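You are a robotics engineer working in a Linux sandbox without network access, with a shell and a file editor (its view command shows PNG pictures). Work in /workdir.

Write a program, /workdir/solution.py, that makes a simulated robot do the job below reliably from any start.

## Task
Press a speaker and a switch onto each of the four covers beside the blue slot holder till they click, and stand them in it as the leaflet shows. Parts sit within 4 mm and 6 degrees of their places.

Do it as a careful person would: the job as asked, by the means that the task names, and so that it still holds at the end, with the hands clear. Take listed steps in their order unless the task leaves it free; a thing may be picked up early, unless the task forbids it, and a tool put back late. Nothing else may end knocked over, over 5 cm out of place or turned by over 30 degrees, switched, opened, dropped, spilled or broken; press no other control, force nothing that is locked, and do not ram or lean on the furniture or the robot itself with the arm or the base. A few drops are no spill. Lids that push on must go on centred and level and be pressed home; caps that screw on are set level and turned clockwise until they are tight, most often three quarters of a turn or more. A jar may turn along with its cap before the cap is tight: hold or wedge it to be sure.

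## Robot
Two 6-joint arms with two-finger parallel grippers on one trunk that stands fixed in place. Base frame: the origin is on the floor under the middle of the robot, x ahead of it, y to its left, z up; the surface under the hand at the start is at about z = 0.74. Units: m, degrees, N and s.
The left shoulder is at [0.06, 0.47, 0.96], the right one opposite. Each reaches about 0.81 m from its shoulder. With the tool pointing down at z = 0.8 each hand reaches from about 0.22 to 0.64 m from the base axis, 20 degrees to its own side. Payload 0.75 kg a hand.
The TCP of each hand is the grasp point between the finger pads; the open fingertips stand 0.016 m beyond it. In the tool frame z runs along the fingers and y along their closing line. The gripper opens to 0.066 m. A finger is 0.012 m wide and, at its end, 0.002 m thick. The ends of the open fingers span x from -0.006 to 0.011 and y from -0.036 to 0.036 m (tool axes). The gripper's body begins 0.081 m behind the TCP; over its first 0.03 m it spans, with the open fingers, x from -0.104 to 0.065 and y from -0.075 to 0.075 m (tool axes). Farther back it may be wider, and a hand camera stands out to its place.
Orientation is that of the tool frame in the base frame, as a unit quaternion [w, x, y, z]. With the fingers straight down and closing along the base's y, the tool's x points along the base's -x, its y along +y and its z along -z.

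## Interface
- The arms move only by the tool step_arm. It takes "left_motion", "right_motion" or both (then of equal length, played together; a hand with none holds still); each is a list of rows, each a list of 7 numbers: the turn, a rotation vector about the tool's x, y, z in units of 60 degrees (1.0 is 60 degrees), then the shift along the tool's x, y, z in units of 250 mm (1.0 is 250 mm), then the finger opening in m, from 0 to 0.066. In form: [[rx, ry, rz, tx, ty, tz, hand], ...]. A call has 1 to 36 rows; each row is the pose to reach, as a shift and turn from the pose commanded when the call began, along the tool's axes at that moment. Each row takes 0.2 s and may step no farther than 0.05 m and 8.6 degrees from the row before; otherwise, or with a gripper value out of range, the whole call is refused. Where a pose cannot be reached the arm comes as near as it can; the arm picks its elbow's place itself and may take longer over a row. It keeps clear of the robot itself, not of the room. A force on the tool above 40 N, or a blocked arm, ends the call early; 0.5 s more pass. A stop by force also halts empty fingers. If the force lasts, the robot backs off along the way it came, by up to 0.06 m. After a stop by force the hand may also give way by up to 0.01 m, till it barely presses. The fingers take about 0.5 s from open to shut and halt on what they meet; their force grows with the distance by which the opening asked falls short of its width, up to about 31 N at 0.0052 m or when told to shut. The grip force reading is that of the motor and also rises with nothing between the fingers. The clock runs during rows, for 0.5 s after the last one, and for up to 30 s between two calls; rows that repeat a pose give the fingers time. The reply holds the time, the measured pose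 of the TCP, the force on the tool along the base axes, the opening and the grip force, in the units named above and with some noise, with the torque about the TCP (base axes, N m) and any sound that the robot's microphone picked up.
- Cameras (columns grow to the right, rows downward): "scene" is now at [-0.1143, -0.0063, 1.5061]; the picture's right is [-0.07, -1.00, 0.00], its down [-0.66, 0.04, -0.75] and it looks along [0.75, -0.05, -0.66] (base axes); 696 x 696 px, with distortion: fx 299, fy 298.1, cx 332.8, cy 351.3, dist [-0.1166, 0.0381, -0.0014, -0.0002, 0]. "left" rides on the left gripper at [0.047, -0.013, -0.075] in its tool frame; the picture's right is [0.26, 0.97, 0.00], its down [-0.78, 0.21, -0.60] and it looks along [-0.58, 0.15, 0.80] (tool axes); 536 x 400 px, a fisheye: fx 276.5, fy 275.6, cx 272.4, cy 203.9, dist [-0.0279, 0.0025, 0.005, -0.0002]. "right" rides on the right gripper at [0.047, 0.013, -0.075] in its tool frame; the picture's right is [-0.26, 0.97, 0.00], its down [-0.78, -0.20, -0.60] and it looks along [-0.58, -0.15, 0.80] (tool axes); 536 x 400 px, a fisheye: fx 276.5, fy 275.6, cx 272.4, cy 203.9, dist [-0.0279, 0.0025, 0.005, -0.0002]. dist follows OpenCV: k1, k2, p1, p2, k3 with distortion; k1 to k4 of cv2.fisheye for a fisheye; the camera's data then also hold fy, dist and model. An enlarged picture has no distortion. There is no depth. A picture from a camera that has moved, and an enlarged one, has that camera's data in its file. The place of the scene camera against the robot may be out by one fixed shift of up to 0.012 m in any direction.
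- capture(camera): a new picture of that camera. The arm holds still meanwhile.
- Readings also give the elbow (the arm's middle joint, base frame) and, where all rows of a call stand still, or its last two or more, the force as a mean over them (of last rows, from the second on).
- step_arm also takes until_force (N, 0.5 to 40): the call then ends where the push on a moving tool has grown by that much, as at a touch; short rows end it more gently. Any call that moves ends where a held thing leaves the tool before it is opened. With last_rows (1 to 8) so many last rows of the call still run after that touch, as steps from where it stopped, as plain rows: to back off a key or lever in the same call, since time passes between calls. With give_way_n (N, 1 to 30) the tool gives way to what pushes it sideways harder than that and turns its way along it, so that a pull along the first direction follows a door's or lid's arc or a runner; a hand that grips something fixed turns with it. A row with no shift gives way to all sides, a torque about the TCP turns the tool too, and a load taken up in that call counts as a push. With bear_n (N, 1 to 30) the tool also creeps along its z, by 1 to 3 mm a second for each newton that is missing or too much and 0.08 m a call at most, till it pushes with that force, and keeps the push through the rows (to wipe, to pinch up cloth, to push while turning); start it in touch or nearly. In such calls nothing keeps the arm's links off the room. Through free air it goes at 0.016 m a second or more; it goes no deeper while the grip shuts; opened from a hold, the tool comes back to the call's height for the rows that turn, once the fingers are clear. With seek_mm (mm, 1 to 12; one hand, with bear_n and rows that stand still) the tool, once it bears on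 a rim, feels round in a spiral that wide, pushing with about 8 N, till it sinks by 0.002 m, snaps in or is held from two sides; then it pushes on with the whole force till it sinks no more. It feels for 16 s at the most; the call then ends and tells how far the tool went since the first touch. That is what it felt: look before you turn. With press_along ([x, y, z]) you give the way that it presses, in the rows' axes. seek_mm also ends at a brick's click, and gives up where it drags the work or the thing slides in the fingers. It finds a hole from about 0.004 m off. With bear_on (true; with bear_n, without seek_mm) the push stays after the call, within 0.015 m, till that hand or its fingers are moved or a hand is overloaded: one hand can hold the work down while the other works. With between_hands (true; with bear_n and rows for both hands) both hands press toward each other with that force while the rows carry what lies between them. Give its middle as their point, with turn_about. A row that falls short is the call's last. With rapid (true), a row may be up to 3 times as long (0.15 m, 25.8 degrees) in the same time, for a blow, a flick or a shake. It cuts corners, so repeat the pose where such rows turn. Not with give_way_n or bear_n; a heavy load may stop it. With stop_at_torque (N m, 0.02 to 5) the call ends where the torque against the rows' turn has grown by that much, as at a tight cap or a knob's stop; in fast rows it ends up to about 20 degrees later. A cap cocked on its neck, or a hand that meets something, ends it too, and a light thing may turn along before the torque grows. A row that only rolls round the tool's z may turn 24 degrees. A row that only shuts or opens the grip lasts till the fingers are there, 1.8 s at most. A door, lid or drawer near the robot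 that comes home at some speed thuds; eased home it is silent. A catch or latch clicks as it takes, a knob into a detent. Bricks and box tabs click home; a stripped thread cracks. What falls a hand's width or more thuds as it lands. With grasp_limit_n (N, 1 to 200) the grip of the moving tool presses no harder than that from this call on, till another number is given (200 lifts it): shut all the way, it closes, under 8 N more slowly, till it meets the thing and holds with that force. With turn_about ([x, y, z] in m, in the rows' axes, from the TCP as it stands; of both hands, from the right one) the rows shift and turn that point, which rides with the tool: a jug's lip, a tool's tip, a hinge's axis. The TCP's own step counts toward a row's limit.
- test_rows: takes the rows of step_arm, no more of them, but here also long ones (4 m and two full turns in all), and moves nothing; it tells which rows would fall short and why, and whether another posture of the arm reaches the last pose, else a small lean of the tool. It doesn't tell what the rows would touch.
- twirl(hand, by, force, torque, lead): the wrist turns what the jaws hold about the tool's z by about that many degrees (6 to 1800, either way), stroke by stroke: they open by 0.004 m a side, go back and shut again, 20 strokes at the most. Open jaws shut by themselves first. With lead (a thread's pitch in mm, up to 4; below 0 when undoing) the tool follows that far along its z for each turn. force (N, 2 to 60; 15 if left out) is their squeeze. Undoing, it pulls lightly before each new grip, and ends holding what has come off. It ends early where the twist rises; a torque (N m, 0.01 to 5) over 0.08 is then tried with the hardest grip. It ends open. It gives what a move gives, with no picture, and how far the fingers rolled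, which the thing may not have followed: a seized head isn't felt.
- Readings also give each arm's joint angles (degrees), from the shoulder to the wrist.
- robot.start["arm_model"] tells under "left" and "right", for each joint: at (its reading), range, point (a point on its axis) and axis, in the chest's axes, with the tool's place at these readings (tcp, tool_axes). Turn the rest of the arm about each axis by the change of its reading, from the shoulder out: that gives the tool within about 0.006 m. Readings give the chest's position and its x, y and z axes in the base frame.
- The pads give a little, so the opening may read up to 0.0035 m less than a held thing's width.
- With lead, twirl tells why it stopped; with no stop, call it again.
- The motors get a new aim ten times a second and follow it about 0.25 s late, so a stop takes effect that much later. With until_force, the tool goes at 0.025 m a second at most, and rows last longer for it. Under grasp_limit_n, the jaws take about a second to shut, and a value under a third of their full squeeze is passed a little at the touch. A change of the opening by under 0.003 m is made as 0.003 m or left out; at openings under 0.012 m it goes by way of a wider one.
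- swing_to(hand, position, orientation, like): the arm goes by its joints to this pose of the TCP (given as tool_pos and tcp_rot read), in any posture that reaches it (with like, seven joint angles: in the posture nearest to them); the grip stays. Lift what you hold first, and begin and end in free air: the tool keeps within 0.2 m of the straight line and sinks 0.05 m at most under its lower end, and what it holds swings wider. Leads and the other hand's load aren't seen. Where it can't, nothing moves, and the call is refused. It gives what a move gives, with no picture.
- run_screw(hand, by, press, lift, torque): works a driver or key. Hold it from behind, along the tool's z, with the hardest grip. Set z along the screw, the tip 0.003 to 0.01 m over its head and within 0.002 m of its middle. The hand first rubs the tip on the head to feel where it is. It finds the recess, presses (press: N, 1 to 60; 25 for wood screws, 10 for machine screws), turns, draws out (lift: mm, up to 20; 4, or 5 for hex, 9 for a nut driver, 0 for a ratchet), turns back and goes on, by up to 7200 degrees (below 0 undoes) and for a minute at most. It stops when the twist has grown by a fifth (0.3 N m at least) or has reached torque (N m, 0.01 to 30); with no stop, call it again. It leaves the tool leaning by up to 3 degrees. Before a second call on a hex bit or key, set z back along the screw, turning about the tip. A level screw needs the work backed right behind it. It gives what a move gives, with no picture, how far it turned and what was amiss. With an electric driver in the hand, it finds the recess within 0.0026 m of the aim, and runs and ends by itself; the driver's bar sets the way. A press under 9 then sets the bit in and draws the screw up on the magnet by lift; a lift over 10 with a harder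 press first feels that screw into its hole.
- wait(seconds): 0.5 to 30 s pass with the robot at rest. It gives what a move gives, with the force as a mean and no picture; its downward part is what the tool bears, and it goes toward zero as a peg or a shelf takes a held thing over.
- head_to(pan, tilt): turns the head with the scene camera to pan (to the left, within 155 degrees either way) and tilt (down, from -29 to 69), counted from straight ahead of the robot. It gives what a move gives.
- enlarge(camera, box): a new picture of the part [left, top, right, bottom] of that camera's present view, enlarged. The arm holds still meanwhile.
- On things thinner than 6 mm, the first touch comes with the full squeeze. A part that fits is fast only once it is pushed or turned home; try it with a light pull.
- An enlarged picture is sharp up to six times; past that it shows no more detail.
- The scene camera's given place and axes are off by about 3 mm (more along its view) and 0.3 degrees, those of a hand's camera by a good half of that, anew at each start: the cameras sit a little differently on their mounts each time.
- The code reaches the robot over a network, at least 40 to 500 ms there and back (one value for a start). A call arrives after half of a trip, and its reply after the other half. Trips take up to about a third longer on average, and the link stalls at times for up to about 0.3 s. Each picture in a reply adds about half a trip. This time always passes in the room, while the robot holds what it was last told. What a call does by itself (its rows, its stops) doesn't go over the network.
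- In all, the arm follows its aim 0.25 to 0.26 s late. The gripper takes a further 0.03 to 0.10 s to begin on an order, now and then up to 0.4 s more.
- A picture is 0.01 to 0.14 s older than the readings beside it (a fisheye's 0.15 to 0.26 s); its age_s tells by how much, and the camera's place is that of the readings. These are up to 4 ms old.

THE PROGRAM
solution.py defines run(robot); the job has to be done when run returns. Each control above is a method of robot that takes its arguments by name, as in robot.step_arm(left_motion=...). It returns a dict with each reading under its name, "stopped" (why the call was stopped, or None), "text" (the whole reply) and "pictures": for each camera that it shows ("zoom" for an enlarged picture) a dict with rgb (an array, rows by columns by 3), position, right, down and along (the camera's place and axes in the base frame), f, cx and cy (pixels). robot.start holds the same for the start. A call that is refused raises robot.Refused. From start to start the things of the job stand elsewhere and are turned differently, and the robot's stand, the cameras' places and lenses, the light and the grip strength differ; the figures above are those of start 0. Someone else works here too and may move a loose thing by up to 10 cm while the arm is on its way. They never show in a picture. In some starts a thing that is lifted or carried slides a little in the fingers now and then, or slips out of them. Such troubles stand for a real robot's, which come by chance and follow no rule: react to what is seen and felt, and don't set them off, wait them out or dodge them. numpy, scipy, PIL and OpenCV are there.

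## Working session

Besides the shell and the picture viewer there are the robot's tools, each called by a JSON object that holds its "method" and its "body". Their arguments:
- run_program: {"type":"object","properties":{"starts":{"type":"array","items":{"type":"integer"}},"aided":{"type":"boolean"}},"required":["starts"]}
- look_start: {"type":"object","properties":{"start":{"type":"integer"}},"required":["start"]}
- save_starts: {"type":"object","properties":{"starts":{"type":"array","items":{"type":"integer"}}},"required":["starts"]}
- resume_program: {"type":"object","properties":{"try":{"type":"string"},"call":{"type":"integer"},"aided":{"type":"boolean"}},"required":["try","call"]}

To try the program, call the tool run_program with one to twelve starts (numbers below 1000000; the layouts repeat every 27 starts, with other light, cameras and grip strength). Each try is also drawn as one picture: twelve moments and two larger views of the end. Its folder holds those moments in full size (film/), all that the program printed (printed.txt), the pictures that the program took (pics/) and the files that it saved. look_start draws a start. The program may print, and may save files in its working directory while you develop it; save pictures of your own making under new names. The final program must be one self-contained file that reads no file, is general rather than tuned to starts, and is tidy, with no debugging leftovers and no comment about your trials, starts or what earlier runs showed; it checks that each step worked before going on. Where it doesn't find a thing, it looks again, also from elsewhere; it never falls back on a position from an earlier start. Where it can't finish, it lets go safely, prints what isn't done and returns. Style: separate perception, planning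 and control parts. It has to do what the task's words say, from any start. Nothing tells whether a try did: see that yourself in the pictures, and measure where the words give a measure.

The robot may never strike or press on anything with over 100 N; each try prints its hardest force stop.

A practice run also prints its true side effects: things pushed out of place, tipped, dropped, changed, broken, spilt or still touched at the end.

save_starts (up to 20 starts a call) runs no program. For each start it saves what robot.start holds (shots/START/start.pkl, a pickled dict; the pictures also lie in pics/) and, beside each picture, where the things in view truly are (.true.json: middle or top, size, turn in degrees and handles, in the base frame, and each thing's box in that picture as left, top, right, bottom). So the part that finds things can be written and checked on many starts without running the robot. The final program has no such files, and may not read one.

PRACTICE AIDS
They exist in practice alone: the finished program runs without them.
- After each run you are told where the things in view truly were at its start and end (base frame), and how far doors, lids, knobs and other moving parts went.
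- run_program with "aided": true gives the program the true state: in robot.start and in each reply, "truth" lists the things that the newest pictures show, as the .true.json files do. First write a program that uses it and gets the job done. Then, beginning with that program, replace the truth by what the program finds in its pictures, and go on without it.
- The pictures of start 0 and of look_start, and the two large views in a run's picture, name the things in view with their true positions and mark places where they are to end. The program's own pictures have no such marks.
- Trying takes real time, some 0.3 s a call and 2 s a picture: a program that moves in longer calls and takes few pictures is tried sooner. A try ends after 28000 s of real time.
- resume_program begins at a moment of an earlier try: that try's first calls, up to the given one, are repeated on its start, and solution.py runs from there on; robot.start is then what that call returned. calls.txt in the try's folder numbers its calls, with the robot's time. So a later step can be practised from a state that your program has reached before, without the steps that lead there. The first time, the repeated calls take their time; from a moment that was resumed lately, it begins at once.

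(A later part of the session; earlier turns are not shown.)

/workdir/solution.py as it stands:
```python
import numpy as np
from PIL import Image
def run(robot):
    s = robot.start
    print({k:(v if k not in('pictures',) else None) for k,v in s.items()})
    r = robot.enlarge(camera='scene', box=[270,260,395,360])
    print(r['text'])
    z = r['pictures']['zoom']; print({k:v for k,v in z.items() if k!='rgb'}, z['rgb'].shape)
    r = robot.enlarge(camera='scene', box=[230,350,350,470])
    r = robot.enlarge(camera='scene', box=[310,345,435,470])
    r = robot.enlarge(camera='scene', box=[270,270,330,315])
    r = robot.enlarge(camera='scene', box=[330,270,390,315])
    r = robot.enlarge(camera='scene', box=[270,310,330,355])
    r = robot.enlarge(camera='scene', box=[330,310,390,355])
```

View /workdir/runs/002_start0/film.png

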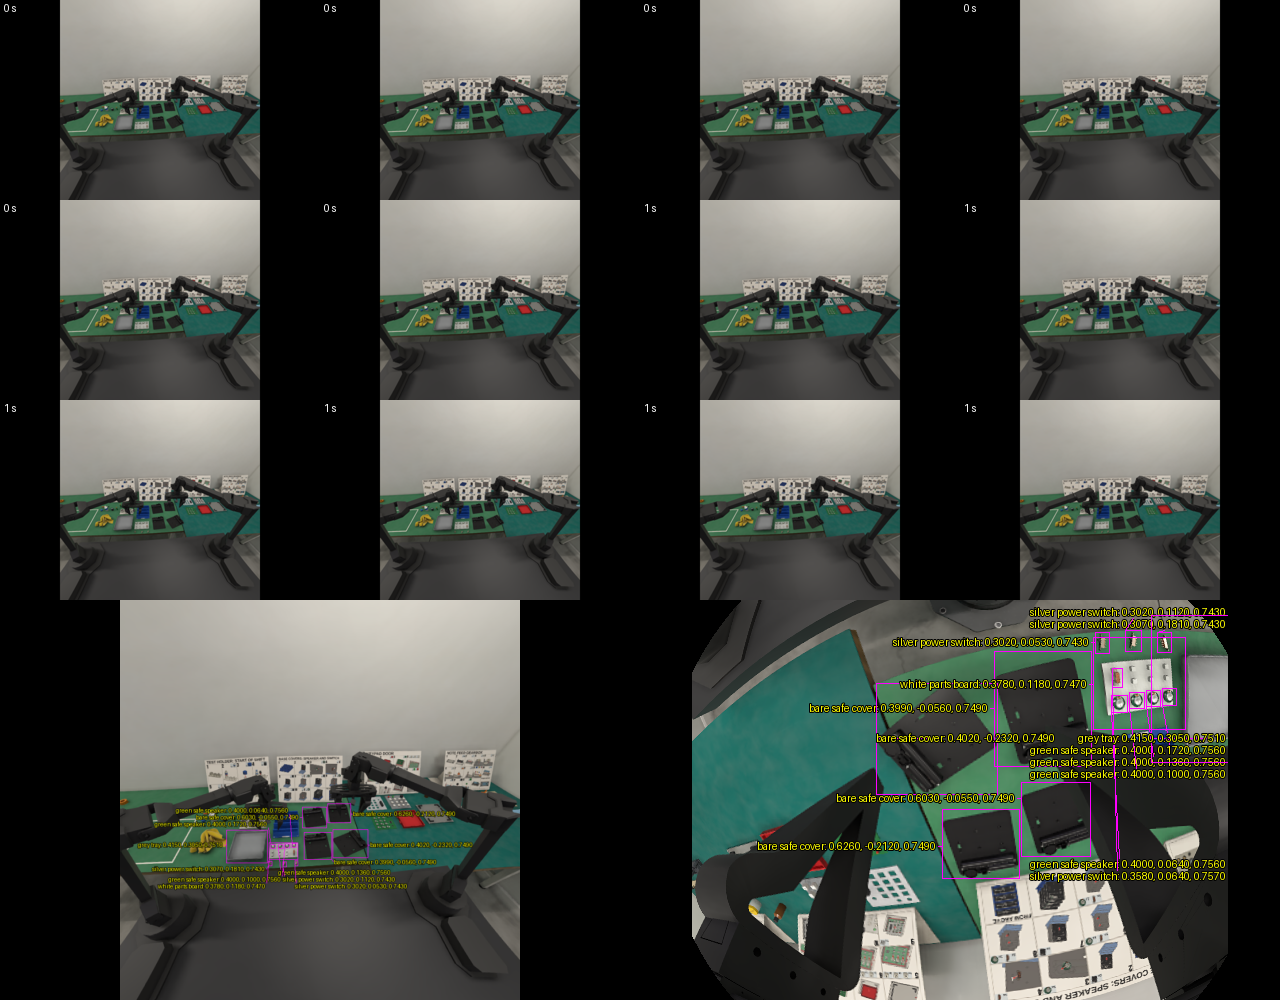

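View /workdir/runs/002_start0/pics/001_zoom.png

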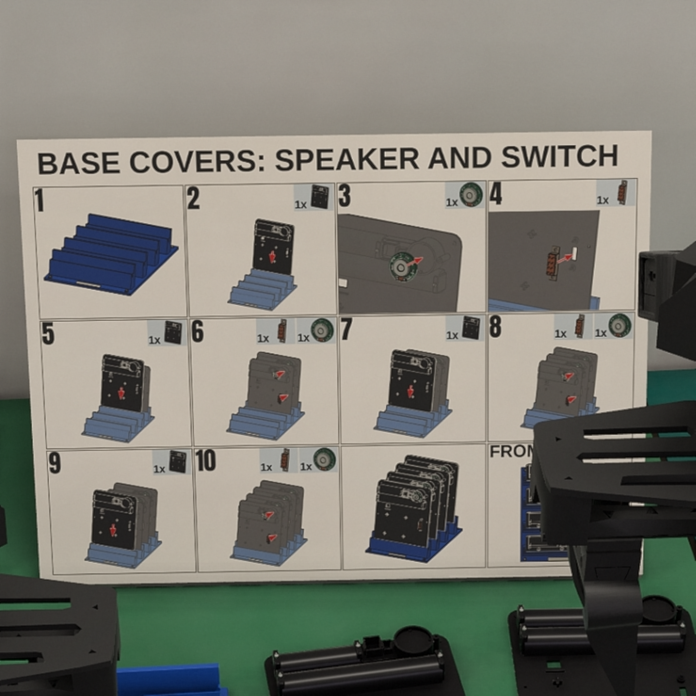

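View /workdir/runs/002_start0/pics/002_zoom.png

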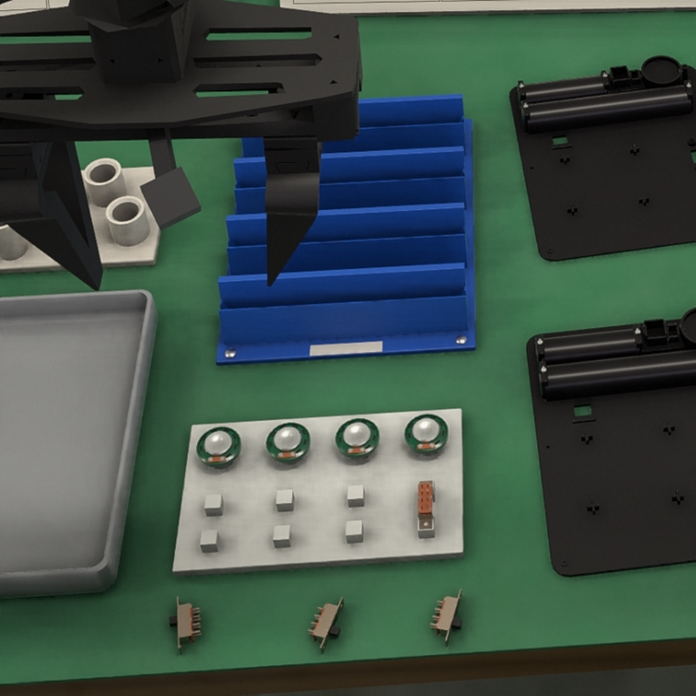

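View /workdir/runs/002_start0/pics/003_zoom.png

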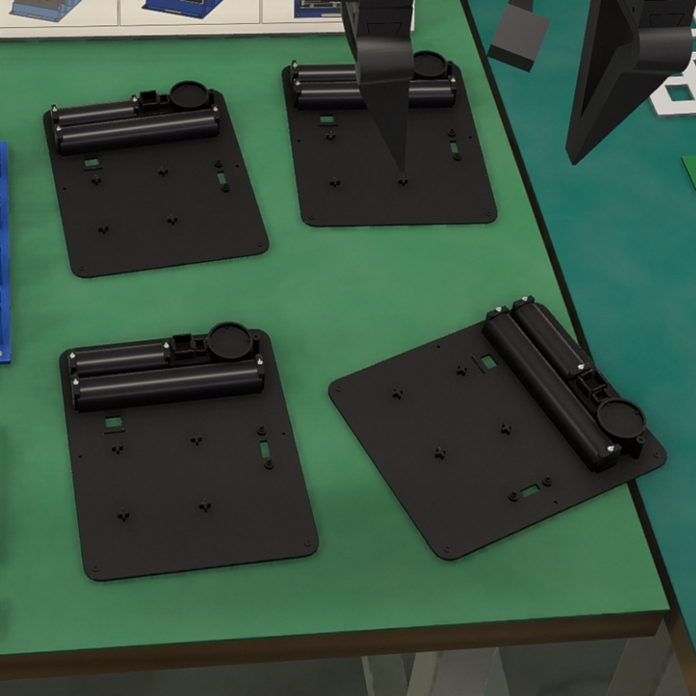

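```bash
cd /workdir; cat > /tmp/ov.py <<'EOF'
import json, numpy as np
from PIL import Image
W=Image.new('RGB',(4*480,5*300))
for s in range(20):
    im=Image.open(f'shots/{s}/pics/000_scene.png').crop((130,250,570,525)).resize((480,300),Image.LANCZOS)
    W.paste(im,((s%4)*480,(s//4)*300))
    seen={}
    for c in ['scene','left','right']:
        for t in json.load(open(f'shots/{s}/pics/000_{c}.true.json'))['things']:
            seen[(t['name'],tuple(t['centre']))]=t
    print('--',s, json.load(open(f'shots/{s}/pics/000_scene.json'))['position'])
    for k,t in sorted(seen.items()):
        print('   ',t['name'],t['centre'],t['yaw'],t.get('tilt'),t['foot_top_z'])
W.save('/tmp/ov.png')
EOF
python3 /tmp/ov.py
```

```text
-- 0 [-0.1143, -0.0063, 1.5061]
    bare safe cover [0.399, -0.056, 0.749] -87.0 0 [0.74, 0.759]
    bare safe cover [0.402, -0.232, 0.749] -159.0 0 [0.74, 0.759]
    bare safe cover [0.603, -0.055, 0.749] -84.0 0 [0.74, 0.759]
    bare safe cover [0.626, -0.212, 0.749] -93.0 0 [0.74, 0.759]
    green safe speaker [0.4, 0.064, 0.756] -90.0 0 [0.753, 0.759]
    green safe speaker [0.4, 0.1, 0.756] -90.0 0 [0.753, 0.759]
    green safe speaker [0.4, 0.136, 0.756] -90.0 0 [0.753, 0.759]
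    green safe speaker [0.4, 0.172, 0.756] -90.0 0 [0.753, 0.759]
    grey tray [0.415, 0.305, 0.751] -90.0 0 [0.74, 0.762]
    silver power switch [0.302, 0.053, 0.743] 77.0 90 [0.74, 0.747]
    silver power switch [0.302, 0.112, 0.743] 73.0 90 [0.74, 0.747]
    silver power switch [0.307, 0.181, 0.743] -80.0 90 [0.74, 0.747]
    silver power switch [0.358, 0.064, 0.757] -90.0 0 [0.75, 0.764]
    white parts board [0.378, 0.118, 0.747] -90.0 0 [0.74, 0.754]
-- 1 [-0.1241, -0.0166, 1.4926]
    bare safe cover [0.413, -0.292, 0.749] -70.0 0 [0.74, 0.759]
    bare safe cover [0.417, -0.116, 0.749] -85.0 0 [0.74, 0.759]
    bare safe cover [0.599, -0.071, 0.749] -10.0 0 [0.74, 0.759]
    bare safe cover [0.643, -0.284, 0.749] -44.0 0 [0.74, 0.759]
    green safe speaker [0.403, 0.166, 0.756] -86.0 0 [0.753, 0.759]
    green safe speaker [0.406, 0.13, 0.756] -86.0 0 [0.753, 0.759]
    green safe speaker [0.408, 0.094, 0.756] -86.0 0 [0.753, 0.759]
    green safe speaker [0.411, 0.058, 0.756] -86.0 0 [0.753, 0.759]
    grey tray [0.415, 0.305, 0.751] -90.0 0 [0.74, 0.762]
    silver power switch [0.297, 0.098, 0.743] -163.0 90 [0.74, 0.747]
    silver power switch [0.332, 0.141, 0.747] -150.0 138 [0.739, 0.755]
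    silver power switch [0.337, -0.014, 0.743] -168.0 90 [0.74, 0.747]
    silver power switch [0.369, 0.056, 0.757] -86.0 0 [0.75, 0.764]
    white parts board [0.385, 0.111, 0.747] -86.0 0 [0.74, 0.754]
-- 2 [-0.132, -0.0143, 1.483]
    bare safe cover [0.387, -0.255, 0.749] -165.0 0 [0.74, 0.759]
    bare safe cover [0.394, -0.043, 0.749] -89.0 0 [0.74, 0.759]
    bare safe cover [0.572, -0.051, 0.749] -87.0 0 [0.74, 0.759]
    bare safe cover [0.587, -0.21, 0.749] 0.0 0 [0.74, 0.759]
    green safe speaker [0.398, 0.061, 0.756] -91.0 0 [0.753, 0.759]
    green safe speaker [0.399, 0.097, 0.756] -91.0 0 [0.753, 0.759]
    green safe speaker [0.399, 0.133, 0.756] -91.0 0 [0.753, 0.759]
    green safe speaker [0.4, 0.169, 0.756] -91.0 0 [0.753, 0.759]
    grey tray [0.415, 0.305, 0.751] -90.0 0 [0.74, 0.762]
    silver power switch [0.3, 0.056, 0.743] 90.0 90 [0.74, 0.747]
    silver power switch [0.311, 0.18, 0.743] -82.0 90 [0.74, 0.747]
    silver power switch [0.318, 0.111, 0.743] 51.0 90 [0.74, 0.747]
    silver power switch [0.357, 0.133, 0.757] -91.0 0 [0.75, 0.764]
    white parts board [0.377, 0.115, 0.747] -91.0 0 [0.74, 0.754]
-- 3 [-0.1368, 0.0026, 1.477]
    bare safe cover [0.398, 0.041, 0.749] -95.0 0 [0.74, 0.759]
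    bare safe cover [0.405, -0.115, 0.749] -90.0 0 [0.74, 0.759]
    bare safe cover [0.585, -0.115, 0.749] -90.0 0 [0.74, 0.759]
    bare safe cover [0.604, 0.04, 0.749] -92.0 0 [0.74, 0.759]
    green safe speaker [0.409, 0.166, 0.756] -94.0 0 [0.753, 0.759]
    green safe speaker [0.412, 0.202, 0.756] -94.0 0 [0.753, 0.759]
    green safe speaker [0.415, 0.238, 0.756] -94.0 0 [0.753, 0.759]
    green safe speaker [0.417, 0.274, 0.756] -94.0 0 [0.753, 0.759]
    green test cell [0.615, 0.53, 0.765] -90.0 0 [0.74, 0.79]
    green test cell [0.66, 0.44, 0.765] -90.0 0 [0.74, 0.79]
    grey tray [0.415, 0.405, 0.751] -90.0 0 [0.74, 0.762]
    silver power switch [0.305, 0.2, 0.743] 156.0 90 [0.74, 0.747]
    silver power switch [0.31, 0.144, 0.743] 17.0 90 [0.74, 0.747]
    silver power switch [0.31, 0.25, 0.743] 16.0 90 [0.74, 0.747]
    silver power switch [0.362, 0.286, 0.749] 83.0 90 [0.746, 0.753]
    white parts board [0.391, 0.221, 0.747] -94.0 0 [0.74, 0.754]
-- 4 [-0.1307, -0.0042, 1.483]
    bare safe cover [0.355, -0.11, 0.749] -90.0 0 [0.74, 0.759]
    bare safe cover [0.367, -0.264, 0.749] -176.0 0 [0.74, 0.759]
    bare safe cover [0.553, -0.299, 0.749] -27.0 0 [0.74, 0.759]
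    bare safe cover [0.598, -0.097, 0.749] -7.0 0 [0.74, 0.759]
    green safe speaker [0.368, 0.103, 0.756] -89.0 0 [0.753, 0.759]
    green safe speaker [0.369, 0.031, 0.756] -89.0 0 [0.753, 0.759]
    green safe speaker [0.369, 0.067, 0.756] -89.0 0 [0.753, 0.759]
    green safe speaker [0.37, -0.005, 0.756] -89.0 0 [0.753, 0.759]
    green test cell [0.565, 0.38, 0.765] -90.0 0 [0.74, 0.79]
    green test cell [0.61, 0.29, 0.765] -90.0 0 [0.74, 0.79]
    grey tray [0.365, 0.255, 0.751] -90.0 0 [0.74, 0.762]
    silver power switch [0.254, 0.133, 0.743] -35.0 90 [0.74, 0.747]
    silver power switch [0.265, 0.036, 0.743] -163.0 90 [0.74, 0.747]
    silver power switch [0.29, 0.142, 0.743] -130.0 90 [0.74, 0.747]
    silver power switch [0.32, 0.044, 0.749] -92.0 90 [0.746, 0.753]
    white parts board [0.347, 0.049, 0.747] -89.0 0 [0.74, 0.754]
-- 5 [-0.1313, -0.0111, 1.483]
    bare safe cover [0.385, -0.058, 0.749] -85.0 0 [0.74, 0.759]
    bare safe cover [0.393, -0.211, 0.749] -93.0 0 [0.74, 0.759]
    bare safe cover [0.594, -0.21, 0.749] -93.0 0 [0.74, 0.759]
    bare safe cover [0.599, -0.056, 0.749] -93.0 0 [0.74, 0.759]
    green safe speaker [0.4, 0.057, 0.756] -92.0 0 [0.753, 0.759]
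    green safe speaker [0.401, 0.093, 0.756] -92.0 0 [0.753, 0.759]
    green safe speaker [0.402, 0.129, 0.756] -92.0 0 [0.753, 0.759]
    green safe speaker [0.403, 0.165, 0.756] -92.0 0 [0.753, 0.759]
    green test cell [0.615, 0.43, 0.765] -90.0 0 [0.74, 0.79]
    green test cell [0.66, 0.34, 0.765] -90.0 0 [0.74, 0.79]
    grey tray [0.415, 0.305, 0.751] -90.0 0 [0.74, 0.762]
    silver power switch [0.301, 0.211, 0.743] 30.0 90 [0.74, 0.747]
    silver power switch [0.305, 0.049, 0.743] -52.0 90 [0.74, 0.747]
    silver power switch [0.331, 0.097, 0.747] -170.0 134 [0.738, 0.756]
    silver power switch [0.361, 0.166, 0.757] -92.0 0 [0.75, 0.764]
    white parts board [0.38, 0.112, 0.747] -92.0 0 [0.74, 0.754]
-- 6 [-0.1278, 0.0003, 1.4861]
    bare safe cover [0.332, -0.153, 0.749] -88.0 0 [0.74, 0.759]
    bare safe cover [0.344, -0.006, 0.749] -93.0 0 [0.74, 0.759]
    bare safe cover [0.541, -0.026, 0.749] -129.0 0 [0.74, 0.759]
    bare safe cover [0.563, -0.238, 0.749] 68.0 0 [0.74, 0.759]
    green safe speaker [0.36, 0.219, 0.756] -85.0 0 [0.753, 0.759]
    green safe speaker [0.363, 0.183, 0.756] -85.0 0 [0.753, 0.759]
    green safe speaker [0.366, 0.147, 0.756] -85.0 0 [0.753, 0.759]
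    green safe speaker [0.369, 0.111, 0.756] -85.0 0 [0.753, 0.759]
    green test cell [0.565, 0.48, 0.765] -90.0 0 [0.74, 0.79]
    green test cell [0.61, 0.39, 0.765] -90.0 0 [0.74, 0.79]
    grey tray [0.365, 0.355, 0.751] -90.0 0 [0.74, 0.762]
    silver power switch [0.252, 0.284, 0.743] -168.0 90 [0.74, 0.747]
    silver power switch [0.258, 0.1, 0.743] 21.0 90 [0.74, 0.747]
    silver power switch [0.299, 0.205, 0.749] 175.0 90 [0.746, 0.753]
    silver power switch [0.311, 0.096, 0.752] -81.0 126 [0.744, 0.759]
    white parts board [0.342, 0.163, 0.747] -85.0 0 [0.74, 0.754]
-- 7 [-0.1282, -0.0124, 1.4868]
    bare safe cover [0.341, -0.16, 0.749] -90.0 0 [0.74, 0.759]
    bare safe cover [0.355, -0.01, 0.749] -90.0 0 [0.74, 0.759]
    bare safe cover [0.564, -0.014, 0.749] -93.0 0 [0.74, 0.759]
    bare safe cover [0.565, -0.223, 0.749] 123.0 0 [0.74, 0.759]
    green circuit board [0.485, -0.417, 0.752] -90.0 0 [0.74, 0.764]
    green safe speaker [0.35, 0.202, 0.756] -85.0 0 [0.753, 0.759]
    green safe speaker [0.354, 0.167, 0.756] -85.0 0 [0.753, 0.759]
    green safe speaker [0.357, 0.131, 0.756] -85.0 0 [0.753, 0.759]
    green safe speaker [0.361, 0.095, 0.756] -85.0 0 [0.753, 0.759]
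    green test cell [0.61, 0.39, 0.765] -90.0 0 [0.74, 0.79]
    grey tray [0.365, 0.355, 0.751] -90.0 0 [0.74, 0.762]
    silver power switch [0.263, 0.194, 0.743] -68.0 90 [0.74, 0.747]
    silver power switch [0.266, 0.238, 0.743] 116.0 90 [0.74, 0.747]
    silver power switch [0.268, 0.118, 0.743] -101.0 90 [0.74, 0.747]
    silver power switch [0.322, 0.113, 0.749] 26.0 90 [0.746, 0.753]
    white parts board [0.334, 0.147, 0.747] -85.0 0 [0.74, 0.754]
-- 8 [-0.1259, -0.0132, 1.4897]
    bare safe cover [0.343, -0.014, 0.749] -95.0 0 [0.74, 0.759]
    bare safe cover [0.355, -0.165, 0.749] -90.0 0 [0.74, 0.759]
    bare safe cover [0.533, -0.248, 0.749] -73.0 0 [0.74, 0.759]
    bare safe cover [0.543, -0.031, 0.749] -99.0 0 [0.74, 0.759]
    green safe speaker [0.351, 0.099, 0.756] -93.0 0 [0.753, 0.759]
    green safe speaker [0.353, 0.134, 0.756] -93.0 0 [0.753, 0.759]
    green safe speaker [0.355, 0.17, 0.756] -93.0 0 [0.753, 0.759]
    green safe speaker [0.357, 0.206, 0.756] -93.0 0 [0.753, 0.759]
    green test cell [0.565, 0.48, 0.765] -90.0 0 [0.74, 0.79]
    green test cell [0.61, 0.39, 0.765] -90.0 0 [0.74, 0.79]
    grey tray [0.365, 0.355, 0.751] -90.0 0 [0.74, 0.762]
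    silver power switch [0.253, 0.087, 0.743] 131.0 90 [0.74, 0.747]
    silver power switch [0.287, 0.185, 0.747] 177.0 127 [0.737, 0.757]
    silver power switch [0.314, 0.112, 0.75] 111.0 72 [0.745, 0.756]
    silver power switch [0.317, 0.232, 0.748] 87.0 86 [0.739, 0.756]
    white parts board [0.332, 0.154, 0.747] -93.0 0 [0.74, 0.754]
-- 9 [-0.1234, -0.0041, 1.4915]
    bare safe cover [0.405, -0.265, 0.749] -90.0 0 [0.74, 0.759]
    bare safe cover [0.411, -0.111, 0.749] -89.0 0 [0.74, 0.759]
    bare safe cover [0.601, -0.343, 0.749] 81.0 0 [0.74, 0.759]
    bare safe cover [0.623, -0.145, 0.749] -88.0 0 [0.74, 0.759]
    green safe speaker [0.404, -0.002, 0.756] -98.0 0 [0.753, 0.759]
    green safe speaker [0.409, 0.034, 0.756] -98.0 0 [0.753, 0.759]
    green safe speaker [0.414, 0.07, 0.756] -98.0 0 [0.753, 0.759]
    green safe speaker [0.419, 0.105, 0.756] -98.0 0 [0.753, 0.759]
    green test cell [0.66, 0.29, 0.765] -90.0 0 [0.74, 0.79]
    grey tray [0.415, 0.255, 0.751] -90.0 0 [0.74, 0.762]
    silver power switch [0.304, 0.029, 0.743] -98.0 90 [0.74, 0.747]
    silver power switch [0.351, 0.125, 0.747] 172.0 67 [0.738, 0.757]
    silver power switch [0.363, 0.004, 0.757] -98.0 0 [0.75, 0.764]
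    silver power switch [0.373, 0.075, 0.757] -98.0 0 [0.75, 0.764]
    white parts board [0.39, 0.055, 0.747] -98.0 0 [0.74, 0.754]
-- 10 [-0.1146, 0.0051, 1.5052]
    bare safe cover [0.405, -0.115, 0.749] -90.0 0 [0.74, 0.759]
    bare safe cover [0.41, 0.035, 0.749] -94.0 0 [0.74, 0.759]
    bare safe cover [0.622, 0.035, 0.749] -57.0 0 [0.74, 0.759]
    bare safe cover [0.637, -0.154, 0.749] 84.0 0 [0.74, 0.759]
    green safe speaker [0.399, 0.161, 0.756] -90.0 0 [0.753, 0.759]
    green safe speaker [0.399, 0.197, 0.756] -90.0 0 [0.753, 0.759]
    green safe speaker [0.399, 0.233, 0.756] -90.0 0 [0.753, 0.759]
    green safe speaker [0.399, 0.269, 0.756] -90.0 0 [0.753, 0.759]
    green test cell [0.615, 0.53, 0.765] -90.0 0 [0.74, 0.79]
    green test cell [0.66, 0.44, 0.765] -90.0 0 [0.74, 0.79]
    grey tray [0.415, 0.405, 0.751] -90.0 0 [0.74, 0.762]
    silver power switch [0.319, 0.195, 0.743] 82.0 90 [0.74, 0.747]
    silver power switch [0.321, 0.285, 0.743] -38.0 90 [0.74, 0.747]
    silver power switch [0.325, 0.244, 0.747] 106.0 137 [0.738, 0.755]
    silver power switch [0.351, 0.127, 0.743] 88.0 90 [0.74, 0.747]
    white parts board [0.377, 0.215, 0.747] -90.0 0 [0.74, 0.754]
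-- 11 [-0.1336, -0.0096, 1.4805]
    bare safe cover [0.379, -0.234, 0.749] 3.0 0 [0.74, 0.759]
    bare safe cover [0.429, -0.048, 0.749] -93.0 0 [0.74, 0.759]
    bare safe cover [0.597, -0.275, 0.749] -127.0 0 [0.74, 0.759]
    bare safe cover [0.625, -0.07, 0.749] -46.0 0 [0.74, 0.759]
    green safe speaker [0.411, 0.072, 0.756] -92.0 0 [0.753, 0.759]
    green safe speaker [0.412, 0.108, 0.756] -92.0 0 [0.753, 0.759]
    green safe speaker [0.413, 0.144, 0.756] -92.0 0 [0.753, 0.759]
    green safe speaker [0.414, 0.18, 0.756] -92.0 0 [0.753, 0.759]
    grey tray [0.415, 0.305, 0.751] -90.0 0 [0.74, 0.762]
    silver power switch [0.304, 0.072, 0.743] -55.0 90 [0.74, 0.747]
    silver power switch [0.37, 0.11, 0.757] -92.0 0 [0.75, 0.764]
    silver power switch [0.37, 0.147, 0.755] -4.0 102 [0.75, 0.76]
    silver power switch [0.374, 0.052, 0.748] -92.0 121 [0.736, 0.759]
    white parts board [0.391, 0.127, 0.747] -92.0 0 [0.74, 0.754]
-- 12 [-0.1225, -0.0171, 1.495]
    bare safe cover [0.387, -0.06, 0.749] -90.0 0 [0.74, 0.759]
    bare safe cover [0.415, -0.214, 0.749] -92.0 0 [0.74, 0.759]
    bare safe cover [0.601, -0.064, 0.749] -3.0 0 [0.74, 0.759]
    bare safe cover [0.607, -0.255, 0.749] 150.0 0 [0.74, 0.759]
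    green safe speaker [0.41, 0.179, 0.756] -88.0 0 [0.753, 0.759]
    green safe speaker [0.412, 0.143, 0.756] -88.0 0 [0.753, 0.759]
    green safe speaker [0.413, 0.108, 0.756] -88.0 0 [0.753, 0.759]
    green safe speaker [0.414, 0.072, 0.756] -88.0 0 [0.753, 0.759]
    grey tray [0.415, 0.305, 0.751] -90.0 0 [0.74, 0.762]
    silver power switch [0.315, 0.159, 0.743] -14.0 90 [0.74, 0.747]
    silver power switch [0.317, 0.053, 0.743] -41.0 90 [0.74, 0.747]
    silver power switch [0.37, 0.142, 0.757] -88.0 0 [0.75, 0.764]
    silver power switch [0.372, 0.07, 0.757] -88.0 0 [0.75, 0.764]
    white parts board [0.39, 0.125, 0.747] -88.0 0 [0.74, 0.754]
-- 13 [-0.1344, -0.0165, 1.4809]
    bare safe cover [0.347, -0.112, 0.749] -98.0 0 [0.74, 0.759]
    bare safe cover [0.354, -0.348, 0.749] -63.0 0 [0.74, 0.759]
    bare safe cover [0.562, -0.123, 0.749] -86.0 0 [0.74, 0.759]
    bare safe cover [0.597, -0.324, 0.749] -143.0 0 [0.74, 0.759]
    green circuit board [0.485, -0.517, 0.752] -90.0 0 [0.74, 0.764]
    green safe speaker [0.354, 0.017, 0.756] -96.0 0 [0.753, 0.759]
    green safe speaker [0.357, 0.053, 0.756] -96.0 0 [0.753, 0.759]
    green safe speaker [0.361, 0.089, 0.756] -96.0 0 [0.753, 0.759]
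    green safe speaker [0.364, 0.125, 0.756] -96.0 0 [0.753, 0.759]
    grey tray [0.365, 0.255, 0.751] -90.0 0 [0.74, 0.762]
    silver power switch [0.259, 0.058, 0.743] -99.0 90 [0.74, 0.747]
    silver power switch [0.292, 0.122, 0.747] 174.0 79 [0.739, 0.756]
    silver power switch [0.312, 0.021, 0.757] -96.0 0 [0.75, 0.764]
    silver power switch [0.315, 0.057, 0.757] -96.0 0 [0.75, 0.764]
    white parts board [0.337, 0.073, 0.747] -96.0 0 [0.74, 0.754]
-- 14 [-0.1268, -0.0167, 1.4892]
    bare safe cover [0.356, -0.132, 0.749] -93.0 0 [0.74, 0.759]
    bare safe cover [0.42, -0.34, 0.749] -39.0 0 [0.74, 0.759]
    bare safe cover [0.527, -0.107, 0.749] -91.0 0 [0.74, 0.759]
    bare safe cover [0.625, -0.255, 0.749] 90.0 0 [0.74, 0.759]
    green circuit board [0.485, -0.517, 0.752] -90.0 0 [0.74, 0.764]
    green safe speaker [0.363, -0.012, 0.756] -90.0 0 [0.753, 0.759]
    green safe speaker [0.364, 0.024, 0.756] -90.0 0 [0.753, 0.759]
    green safe speaker [0.364, 0.06, 0.756] -90.0 0 [0.753, 0.759]
    green safe speaker [0.364, 0.096, 0.756] -90.0 0 [0.753, 0.759]
    green test cell [0.61, 0.29, 0.765] -90.0 0 [0.74, 0.79]
    grey tray [0.365, 0.255, 0.751] -90.0 0 [0.74, 0.762]
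    silver power switch [0.265, 0.066, 0.743] 106.0 90 [0.74, 0.747]
    silver power switch [0.321, -0.011, 0.757] -90.0 0 [0.75, 0.764]
    silver power switch [0.322, 0.097, 0.757] -90.0 0 [0.75, 0.764]
    silver power switch [0.325, 0.032, 0.752] 144.0 133 [0.745, 0.76]
    white parts board [0.342, 0.043, 0.747] -90.0 0 [0.74, 0.754]
-- 15 [-0.1284, 0.004, 1.4856]
    bare safe cover [0.385, -0.21, 0.749] -93.0 0 [0.74, 0.759]
    bare safe cover [0.448, -0.046, 0.749] -90.0 0 [0.74, 0.759]
    bare safe cover [0.609, -0.04, 0.749] 4.0 0 [0.74, 0.759]
    bare safe cover [0.655, -0.23, 0.749] -3.0 0 [0.74, 0.759]
    green safe speaker [0.403, 0.074, 0.756] -92.0 0 [0.753, 0.759]
    green safe speaker [0.405, 0.11, 0.756] -92.0 0 [0.753, 0.759]
    green safe speaker [0.406, 0.146, 0.756] -92.0 0 [0.753, 0.759]
    green safe speaker [0.407, 0.182, 0.756] -92.0 0 [0.753, 0.759]
    green test cell [0.615, 0.43, 0.765] -90.0 0 [0.74, 0.79]
    green test cell [0.66, 0.34, 0.765] -90.0 0 [0.74, 0.79]
    grey tray [0.415, 0.305, 0.751] -90.0 0 [0.74, 0.762]
    silver power switch [0.292, 0.233, 0.743] -172.0 90 [0.74, 0.747]
    silver power switch [0.298, 0.164, 0.743] 111.0 90 [0.74, 0.747]
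    silver power switch [0.327, -0.011, 0.743] -72.0 90 [0.74, 0.747]
    silver power switch [0.361, 0.076, 0.757] -92.0 0 [0.75, 0.764]
    white parts board [0.383, 0.129, 0.747] -92.0 0 [0.74, 0.754]
-- 16 [-0.1242, -0.0178, 1.493]
    bare safe cover [0.365, -0.121, 0.749] -86.0 0 [0.74, 0.759]
    bare safe cover [0.369, -0.307, 0.749] -120.0 0 [0.74, 0.759]
    bare safe cover [0.535, -0.11, 0.749] -90.0 0 [0.74, 0.759]
    bare safe cover [0.57, -0.262, 0.749] 177.0 0 [0.74, 0.759]
    green safe speaker [0.368, 0.022, 0.756] -91.0 0 [0.753, 0.759]
    green safe speaker [0.369, 0.058, 0.756] -91.0 0 [0.753, 0.759]
    green safe speaker [0.37, 0.094, 0.756] -91.0 0 [0.753, 0.759]
    green safe speaker [0.371, 0.13, 0.756] -91.0 0 [0.753, 0.759]
    green test cell [0.565, 0.38, 0.765] -90.0 0 [0.74, 0.79]
    green test cell [0.61, 0.29, 0.765] -90.0 0 [0.74, 0.79]
    grey tray [0.365, 0.255, 0.751] -90.0 0 [0.74, 0.762]
    silver power switch [0.25, 0.042, 0.743] 15.0 90 [0.74, 0.747]
    silver power switch [0.305, 0.042, 0.749] 179.0 90 [0.746, 0.753]
    silver power switch [0.307, 0.107, 0.749] -177.0 90 [0.746, 0.753]
    silver power switch [0.415, -0.023, 0.743] 77.0 90 [0.74, 0.747]
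    white parts board [0.347, 0.077, 0.747] -91.0 0 [0.74, 0.754]
-- 17 [-0.131, -0.0114, 1.4834]
    bare safe cover [0.405, -0.06, 0.749] -90.0 0 [0.74, 0.759]
    bare safe cover [0.408, -0.256, 0.749] 164.0 0 [0.74, 0.759]
    bare safe cover [0.619, -0.265, 0.749] 143.0 0 [0.74, 0.759]
    bare safe cover [0.633, -0.069, 0.749] -93.0 0 [0.74, 0.759]
    green safe speaker [0.416, 0.044, 0.756] -92.0 0 [0.753, 0.759]
    green safe speaker [0.417, 0.08, 0.756] -92.0 0 [0.753, 0.759]
    green safe speaker [0.419, 0.116, 0.756] -92.0 0 [0.753, 0.759]
    green safe speaker [0.42, 0.152, 0.756] -92.0 0 [0.753, 0.759]
    grey tray [0.415, 0.305, 0.751] -90.0 0 [0.74, 0.762]
    silver power switch [0.301, -0.036, 0.743] 67.0 90 [0.74, 0.747]
    silver power switch [0.319, 0.062, 0.743] -106.0 90 [0.74, 0.747]
    silver power switch [0.372, 0.09, 0.751] 41.0 124 [0.744, 0.758]
    silver power switch [0.378, 0.153, 0.757] -92.0 0 [0.75, 0.764]
    white parts board [0.396, 0.099, 0.747] -92.0 0 [0.74, 0.754]
-- 18 [-0.1162, -0.0049, 1.5025]
    bare safe cover [0.355, -0.265, 0.749] -90.0 0 [0.74, 0.759]
    bare safe cover [0.415, -0.113, 0.749] -87.0 0 [0.74, 0.759]
    bare safe cover [0.575, -0.283, 0.749] 103.0 0 [0.74, 0.759]
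    bare safe cover [0.614, -0.098, 0.749] 179.0 0 [0.74, 0.759]
    green safe speaker [0.354, 0.011, 0.756] -98.0 0 [0.753, 0.759]
    green safe speaker [0.359, 0.047, 0.756] -98.0 0 [0.753, 0.759]
    green safe speaker [0.364, 0.083, 0.756] -98.0 0 [0.753, 0.759]
    green safe speaker [0.368, 0.118, 0.756] -98.0 0 [0.753, 0.759]
    green test cell [0.565, 0.38, 0.765] -90.0 0 [0.74, 0.79]
    green test cell [0.61, 0.29, 0.765] -90.0 0 [0.74, 0.79]
    grey tray [0.365, 0.255, 0.751] -90.0 0 [0.74, 0.762]
    silver power switch [0.255, 0.121, 0.743] -173.0 90 [0.74, 0.747]
    silver power switch [0.26, 0.063, 0.743] -179.0 90 [0.74, 0.747]
    silver power switch [0.272, -0.055, 0.743] -167.0 90 [0.74, 0.747]
    silver power switch [0.333, 0.102, 0.749] -157.0 90 [0.746, 0.753]
    white parts board [0.34, 0.068, 0.747] -98.0 0 [0.74, 0.754]
-- 19 [-0.1168, -0.0185, 1.5045]
    bare safe cover [0.395, -0.007, 0.749] -92.0 0 [0.74, 0.759]
    bare safe cover [0.397, -0.164, 0.749] -91.0 0 [0.74, 0.759]
    bare safe cover [0.575, -0.197, 0.749] 98.0 0 [0.74, 0.759]
    bare safe cover [0.576, -0.036, 0.749] -95.0 0 [0.74, 0.759]
    green safe speaker [0.397, 0.106, 0.756] -90.0 0 [0.753, 0.759]
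    green safe speaker [0.397, 0.142, 0.756] -90.0 0 [0.753, 0.759]
    green safe speaker [0.397, 0.178, 0.756] -90.0 0 [0.753, 0.759]
    green safe speaker [0.397, 0.214, 0.756] -90.0 0 [0.753, 0.759]
    green test cell [0.615, 0.48, 0.765] -90.0 0 [0.74, 0.79]
    green test cell [0.66, 0.39, 0.765] -90.0 0 [0.74, 0.79]
    grey tray [0.415, 0.355, 0.751] -90.0 0 [0.74, 0.762]
    silver power switch [0.318, 0.102, 0.743] 97.0 90 [0.74, 0.747]
    silver power switch [0.335, 0.19, 0.749] -132.0 90 [0.746, 0.753]
    silver power switch [0.355, 0.142, 0.757] -90.0 0 [0.75, 0.764]
    silver power switch [0.357, 0.241, 0.744] 101.0 69 [0.738, 0.75]
    white parts board [0.375, 0.16, 0.747] -90.0 0 [0.74, 0.754]
```

View /tmp/ov.png

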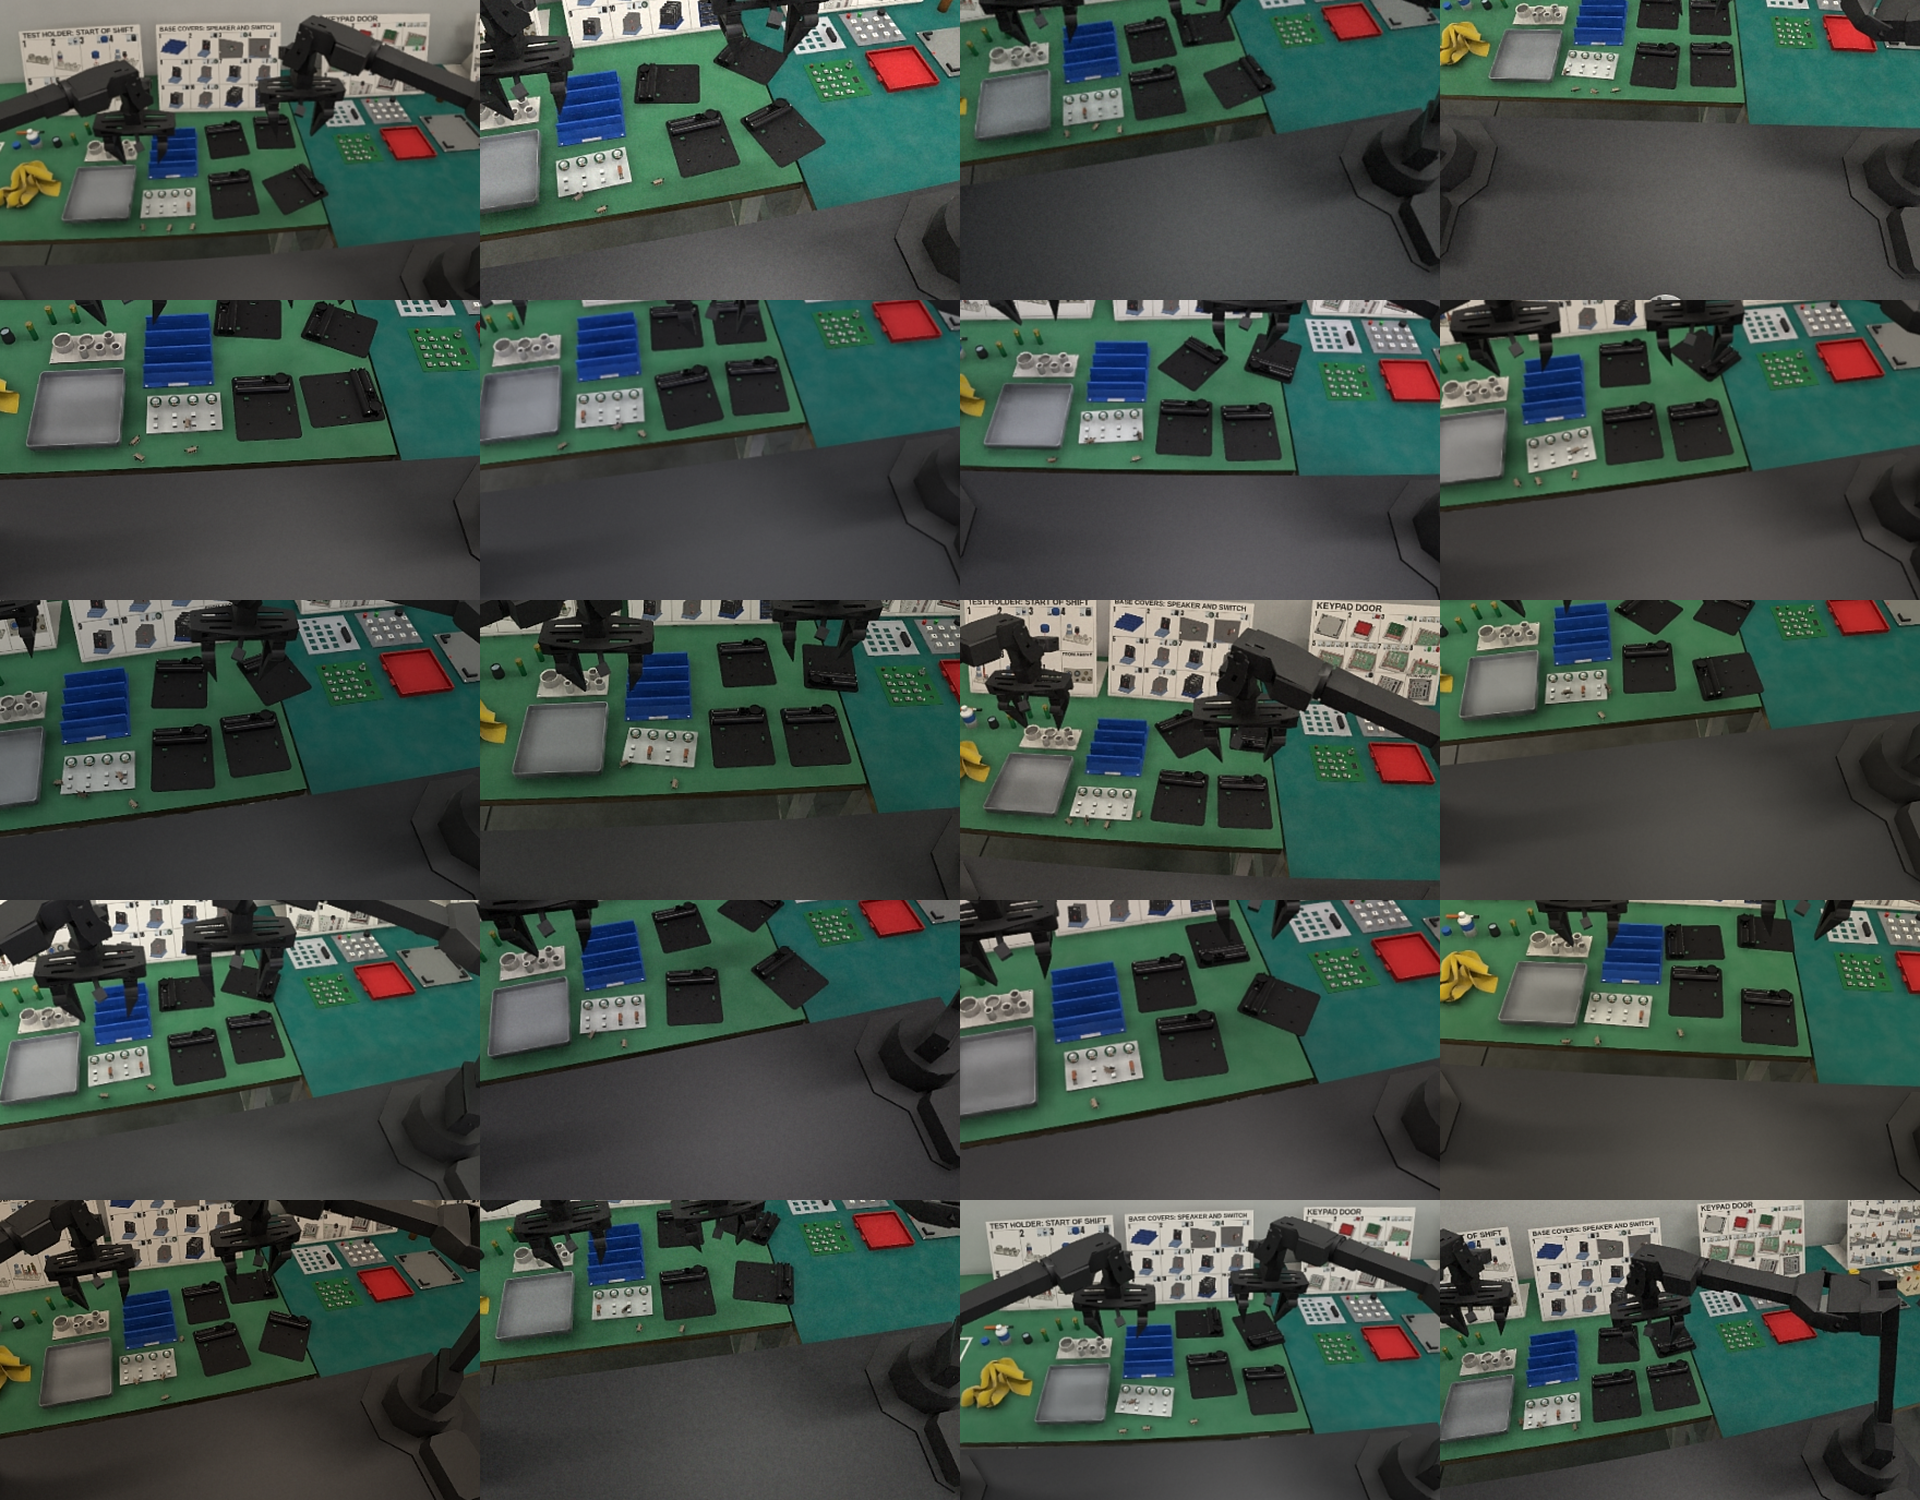

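```bash
mkdir -p /workdir/dev; cd /workdir; python3 -c "
import sys,numpy,scipy,cv2,PIL; print(sys.version,numpy.__version__,scipy.__version__,cv2.__version__)"; pip list 2>/dev/null | head -40
cat > dev/base.py <<'EOF'
import numpy as np, pickle
from scipy.spatial.transform import Rotation as Rot
def q2R(q): return Rot.from_quat([q[1],q[2],q[3],q[0]]).as_matrix()
def R2q(R):
    q=Rot.from_matrix(R).as_quat(); return [float(q[3]),float(q[0]),float(q[1]),float(q[2])]
def Rz(d): return Rot.from_euler('z',d,degrees=True).as_matrix()
def Ry(d): return Rot.from_euler('y',d,degrees=True).as_matrix()
def Rx(d): return Rot.from_euler('x',d,degrees=True).as_matrix()
DOWN=np.diag([-1.,1,-1])
class Bot:
    def __init__(s,robot):
        s.r=robot; s.last=robot.start; s.log=[]; s.op={h:s.last[h+'_opening'] for h in('left','right')}; s.n=0
    def pose(s,h): return np.array(s.last[h+'_tool_pos']),q2R(s.last[h+'_tcp_rot'])
    def rec(s,r,tag):
        s.n+=1
        if 'left_tool_pos' in r: s.last=r
        d={k:v for k,v in r.items() if k!='pictures'}; d['tag']=tag
        d['pics']={c:{k:v for k,v in p.items() if k!='rgb'} for c,p in r.get('pictures',{}).items()}
        s.log.append(d); return r
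    def save(s): pickle.dump(s.log,open('log.pkl','wb'))
    def move(s,h,p=None,R=None,op=None,v=0.03,w=7,hold=1,**kw):
        p0,R0=s.pose(h)
        p=p0 if p is None else np.array(p,float); R=R0 if R is None else R
        if op is not None: s.op[h]=op
        d=R0.T@(p-p0); rv=Rot.from_matrix(R0.T@R).as_rotvec(degrees=True)
        n=int(max(1,np.ceil(np.linalg.norm(d)/v),np.ceil(np.linalg.norm(rv)/w)))
        rows=[list(rv*k/n/60)+list(d*k/n/.25)+[min(0.066,s.op[h])] for k in list(range(1,n+1))+[n]*hold]
        r=s.rec(s.r.step_arm(**{h+'_motion':[[float(x) for x in a] for a in rows]},**kw),('move',h,p,R))
        p1,R1=s.pose(h)
        print(s.n,h,'move',np.round(p,4),'err mm',np.round((p1-p)*1e3,1),'deg',np.round(Rot.from_matrix(R1@R.T).as_rotvec(degrees=True),2),'F',r[h+'_ft_force'],'op',r[h+'_opening'],r[h+'_grip_force'],r['stopped'],list(r['pictures']))
        return r
    def cap(s,c): return s.rec(s.r.capture(camera=c),('cap',c))
    def zoom(s,c,box): return s.rec(s.r.enlarge(camera=c,box=[int(b) for b in box]),('zoom',c,box))
EOF
cat > dev/e1.py <<'EOF'
def run(robot):
    import os; print(os.getcwd(), os.listdir('.'), os.path.exists('/workdir/dev'))
    b=Bot(robot)
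    r=b.move('right',[0.42,-0.09,0.83],DOWN); print(r['text'])
    r=b.cap('right'); print(r['text'])
    r=b.zoom('right',[168,100,368,300]); print(r['text']); z=r['pictures']['zoom']; print({k:v for k,v in z.items() if k!='rgb'}, z['rgb'].shape)
    r=b.zoom('right',[100,0,400,220]); print(r['text']); z=r['pictures']['zoom']; print({k:v for k,v in z.items() if k!='rgb'}, z['rgb'].shape)
    r=b.move('right',[0.44,-0.09,0.79],DOWN)
    r=b.cap('right')
    r=b.zoom('right',[168,100,368,250])
    r=b.zoom('right',[168,0,368,150])
    b.move('right',[0.40,-0.25,0.95],DOWN)
    r=b.move('left',[0.38,0.08,0.80],DOWN)
    r=b.cap('left')
    r=b.zoom('left',[168,0,368,150])
    r=b.zoom('left',[168,100,368,250])
    r=b.move('left',[0.31,0.11,0.78],DOWN)
    r=b.cap('left')
    r=b.zoom('left',[168,50,368,200])
    r=b.move('left',[0.45,0.11,0.88],DOWN)
    r=b.move('left',[0.55,0.11,0.86],DOWN)
    r=b.cap('left')
    r=b.zoom('left',[120,20,420,245])
    b.move('left',[0.35,0.25,0.98],DOWN)
    b.move('right',[0.60,0.0,0.90],Ry(-45)@DOWN)
    r=b.cap('right')
    b.save()
EOF
cat dev/base.py dev/e1.py > solution.py
```

```text
3.13.15 (main, Aug  5 2026, 12:25:43) [GCC 15.3.0] 2.3.5 1.16.1 4.12.0
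```

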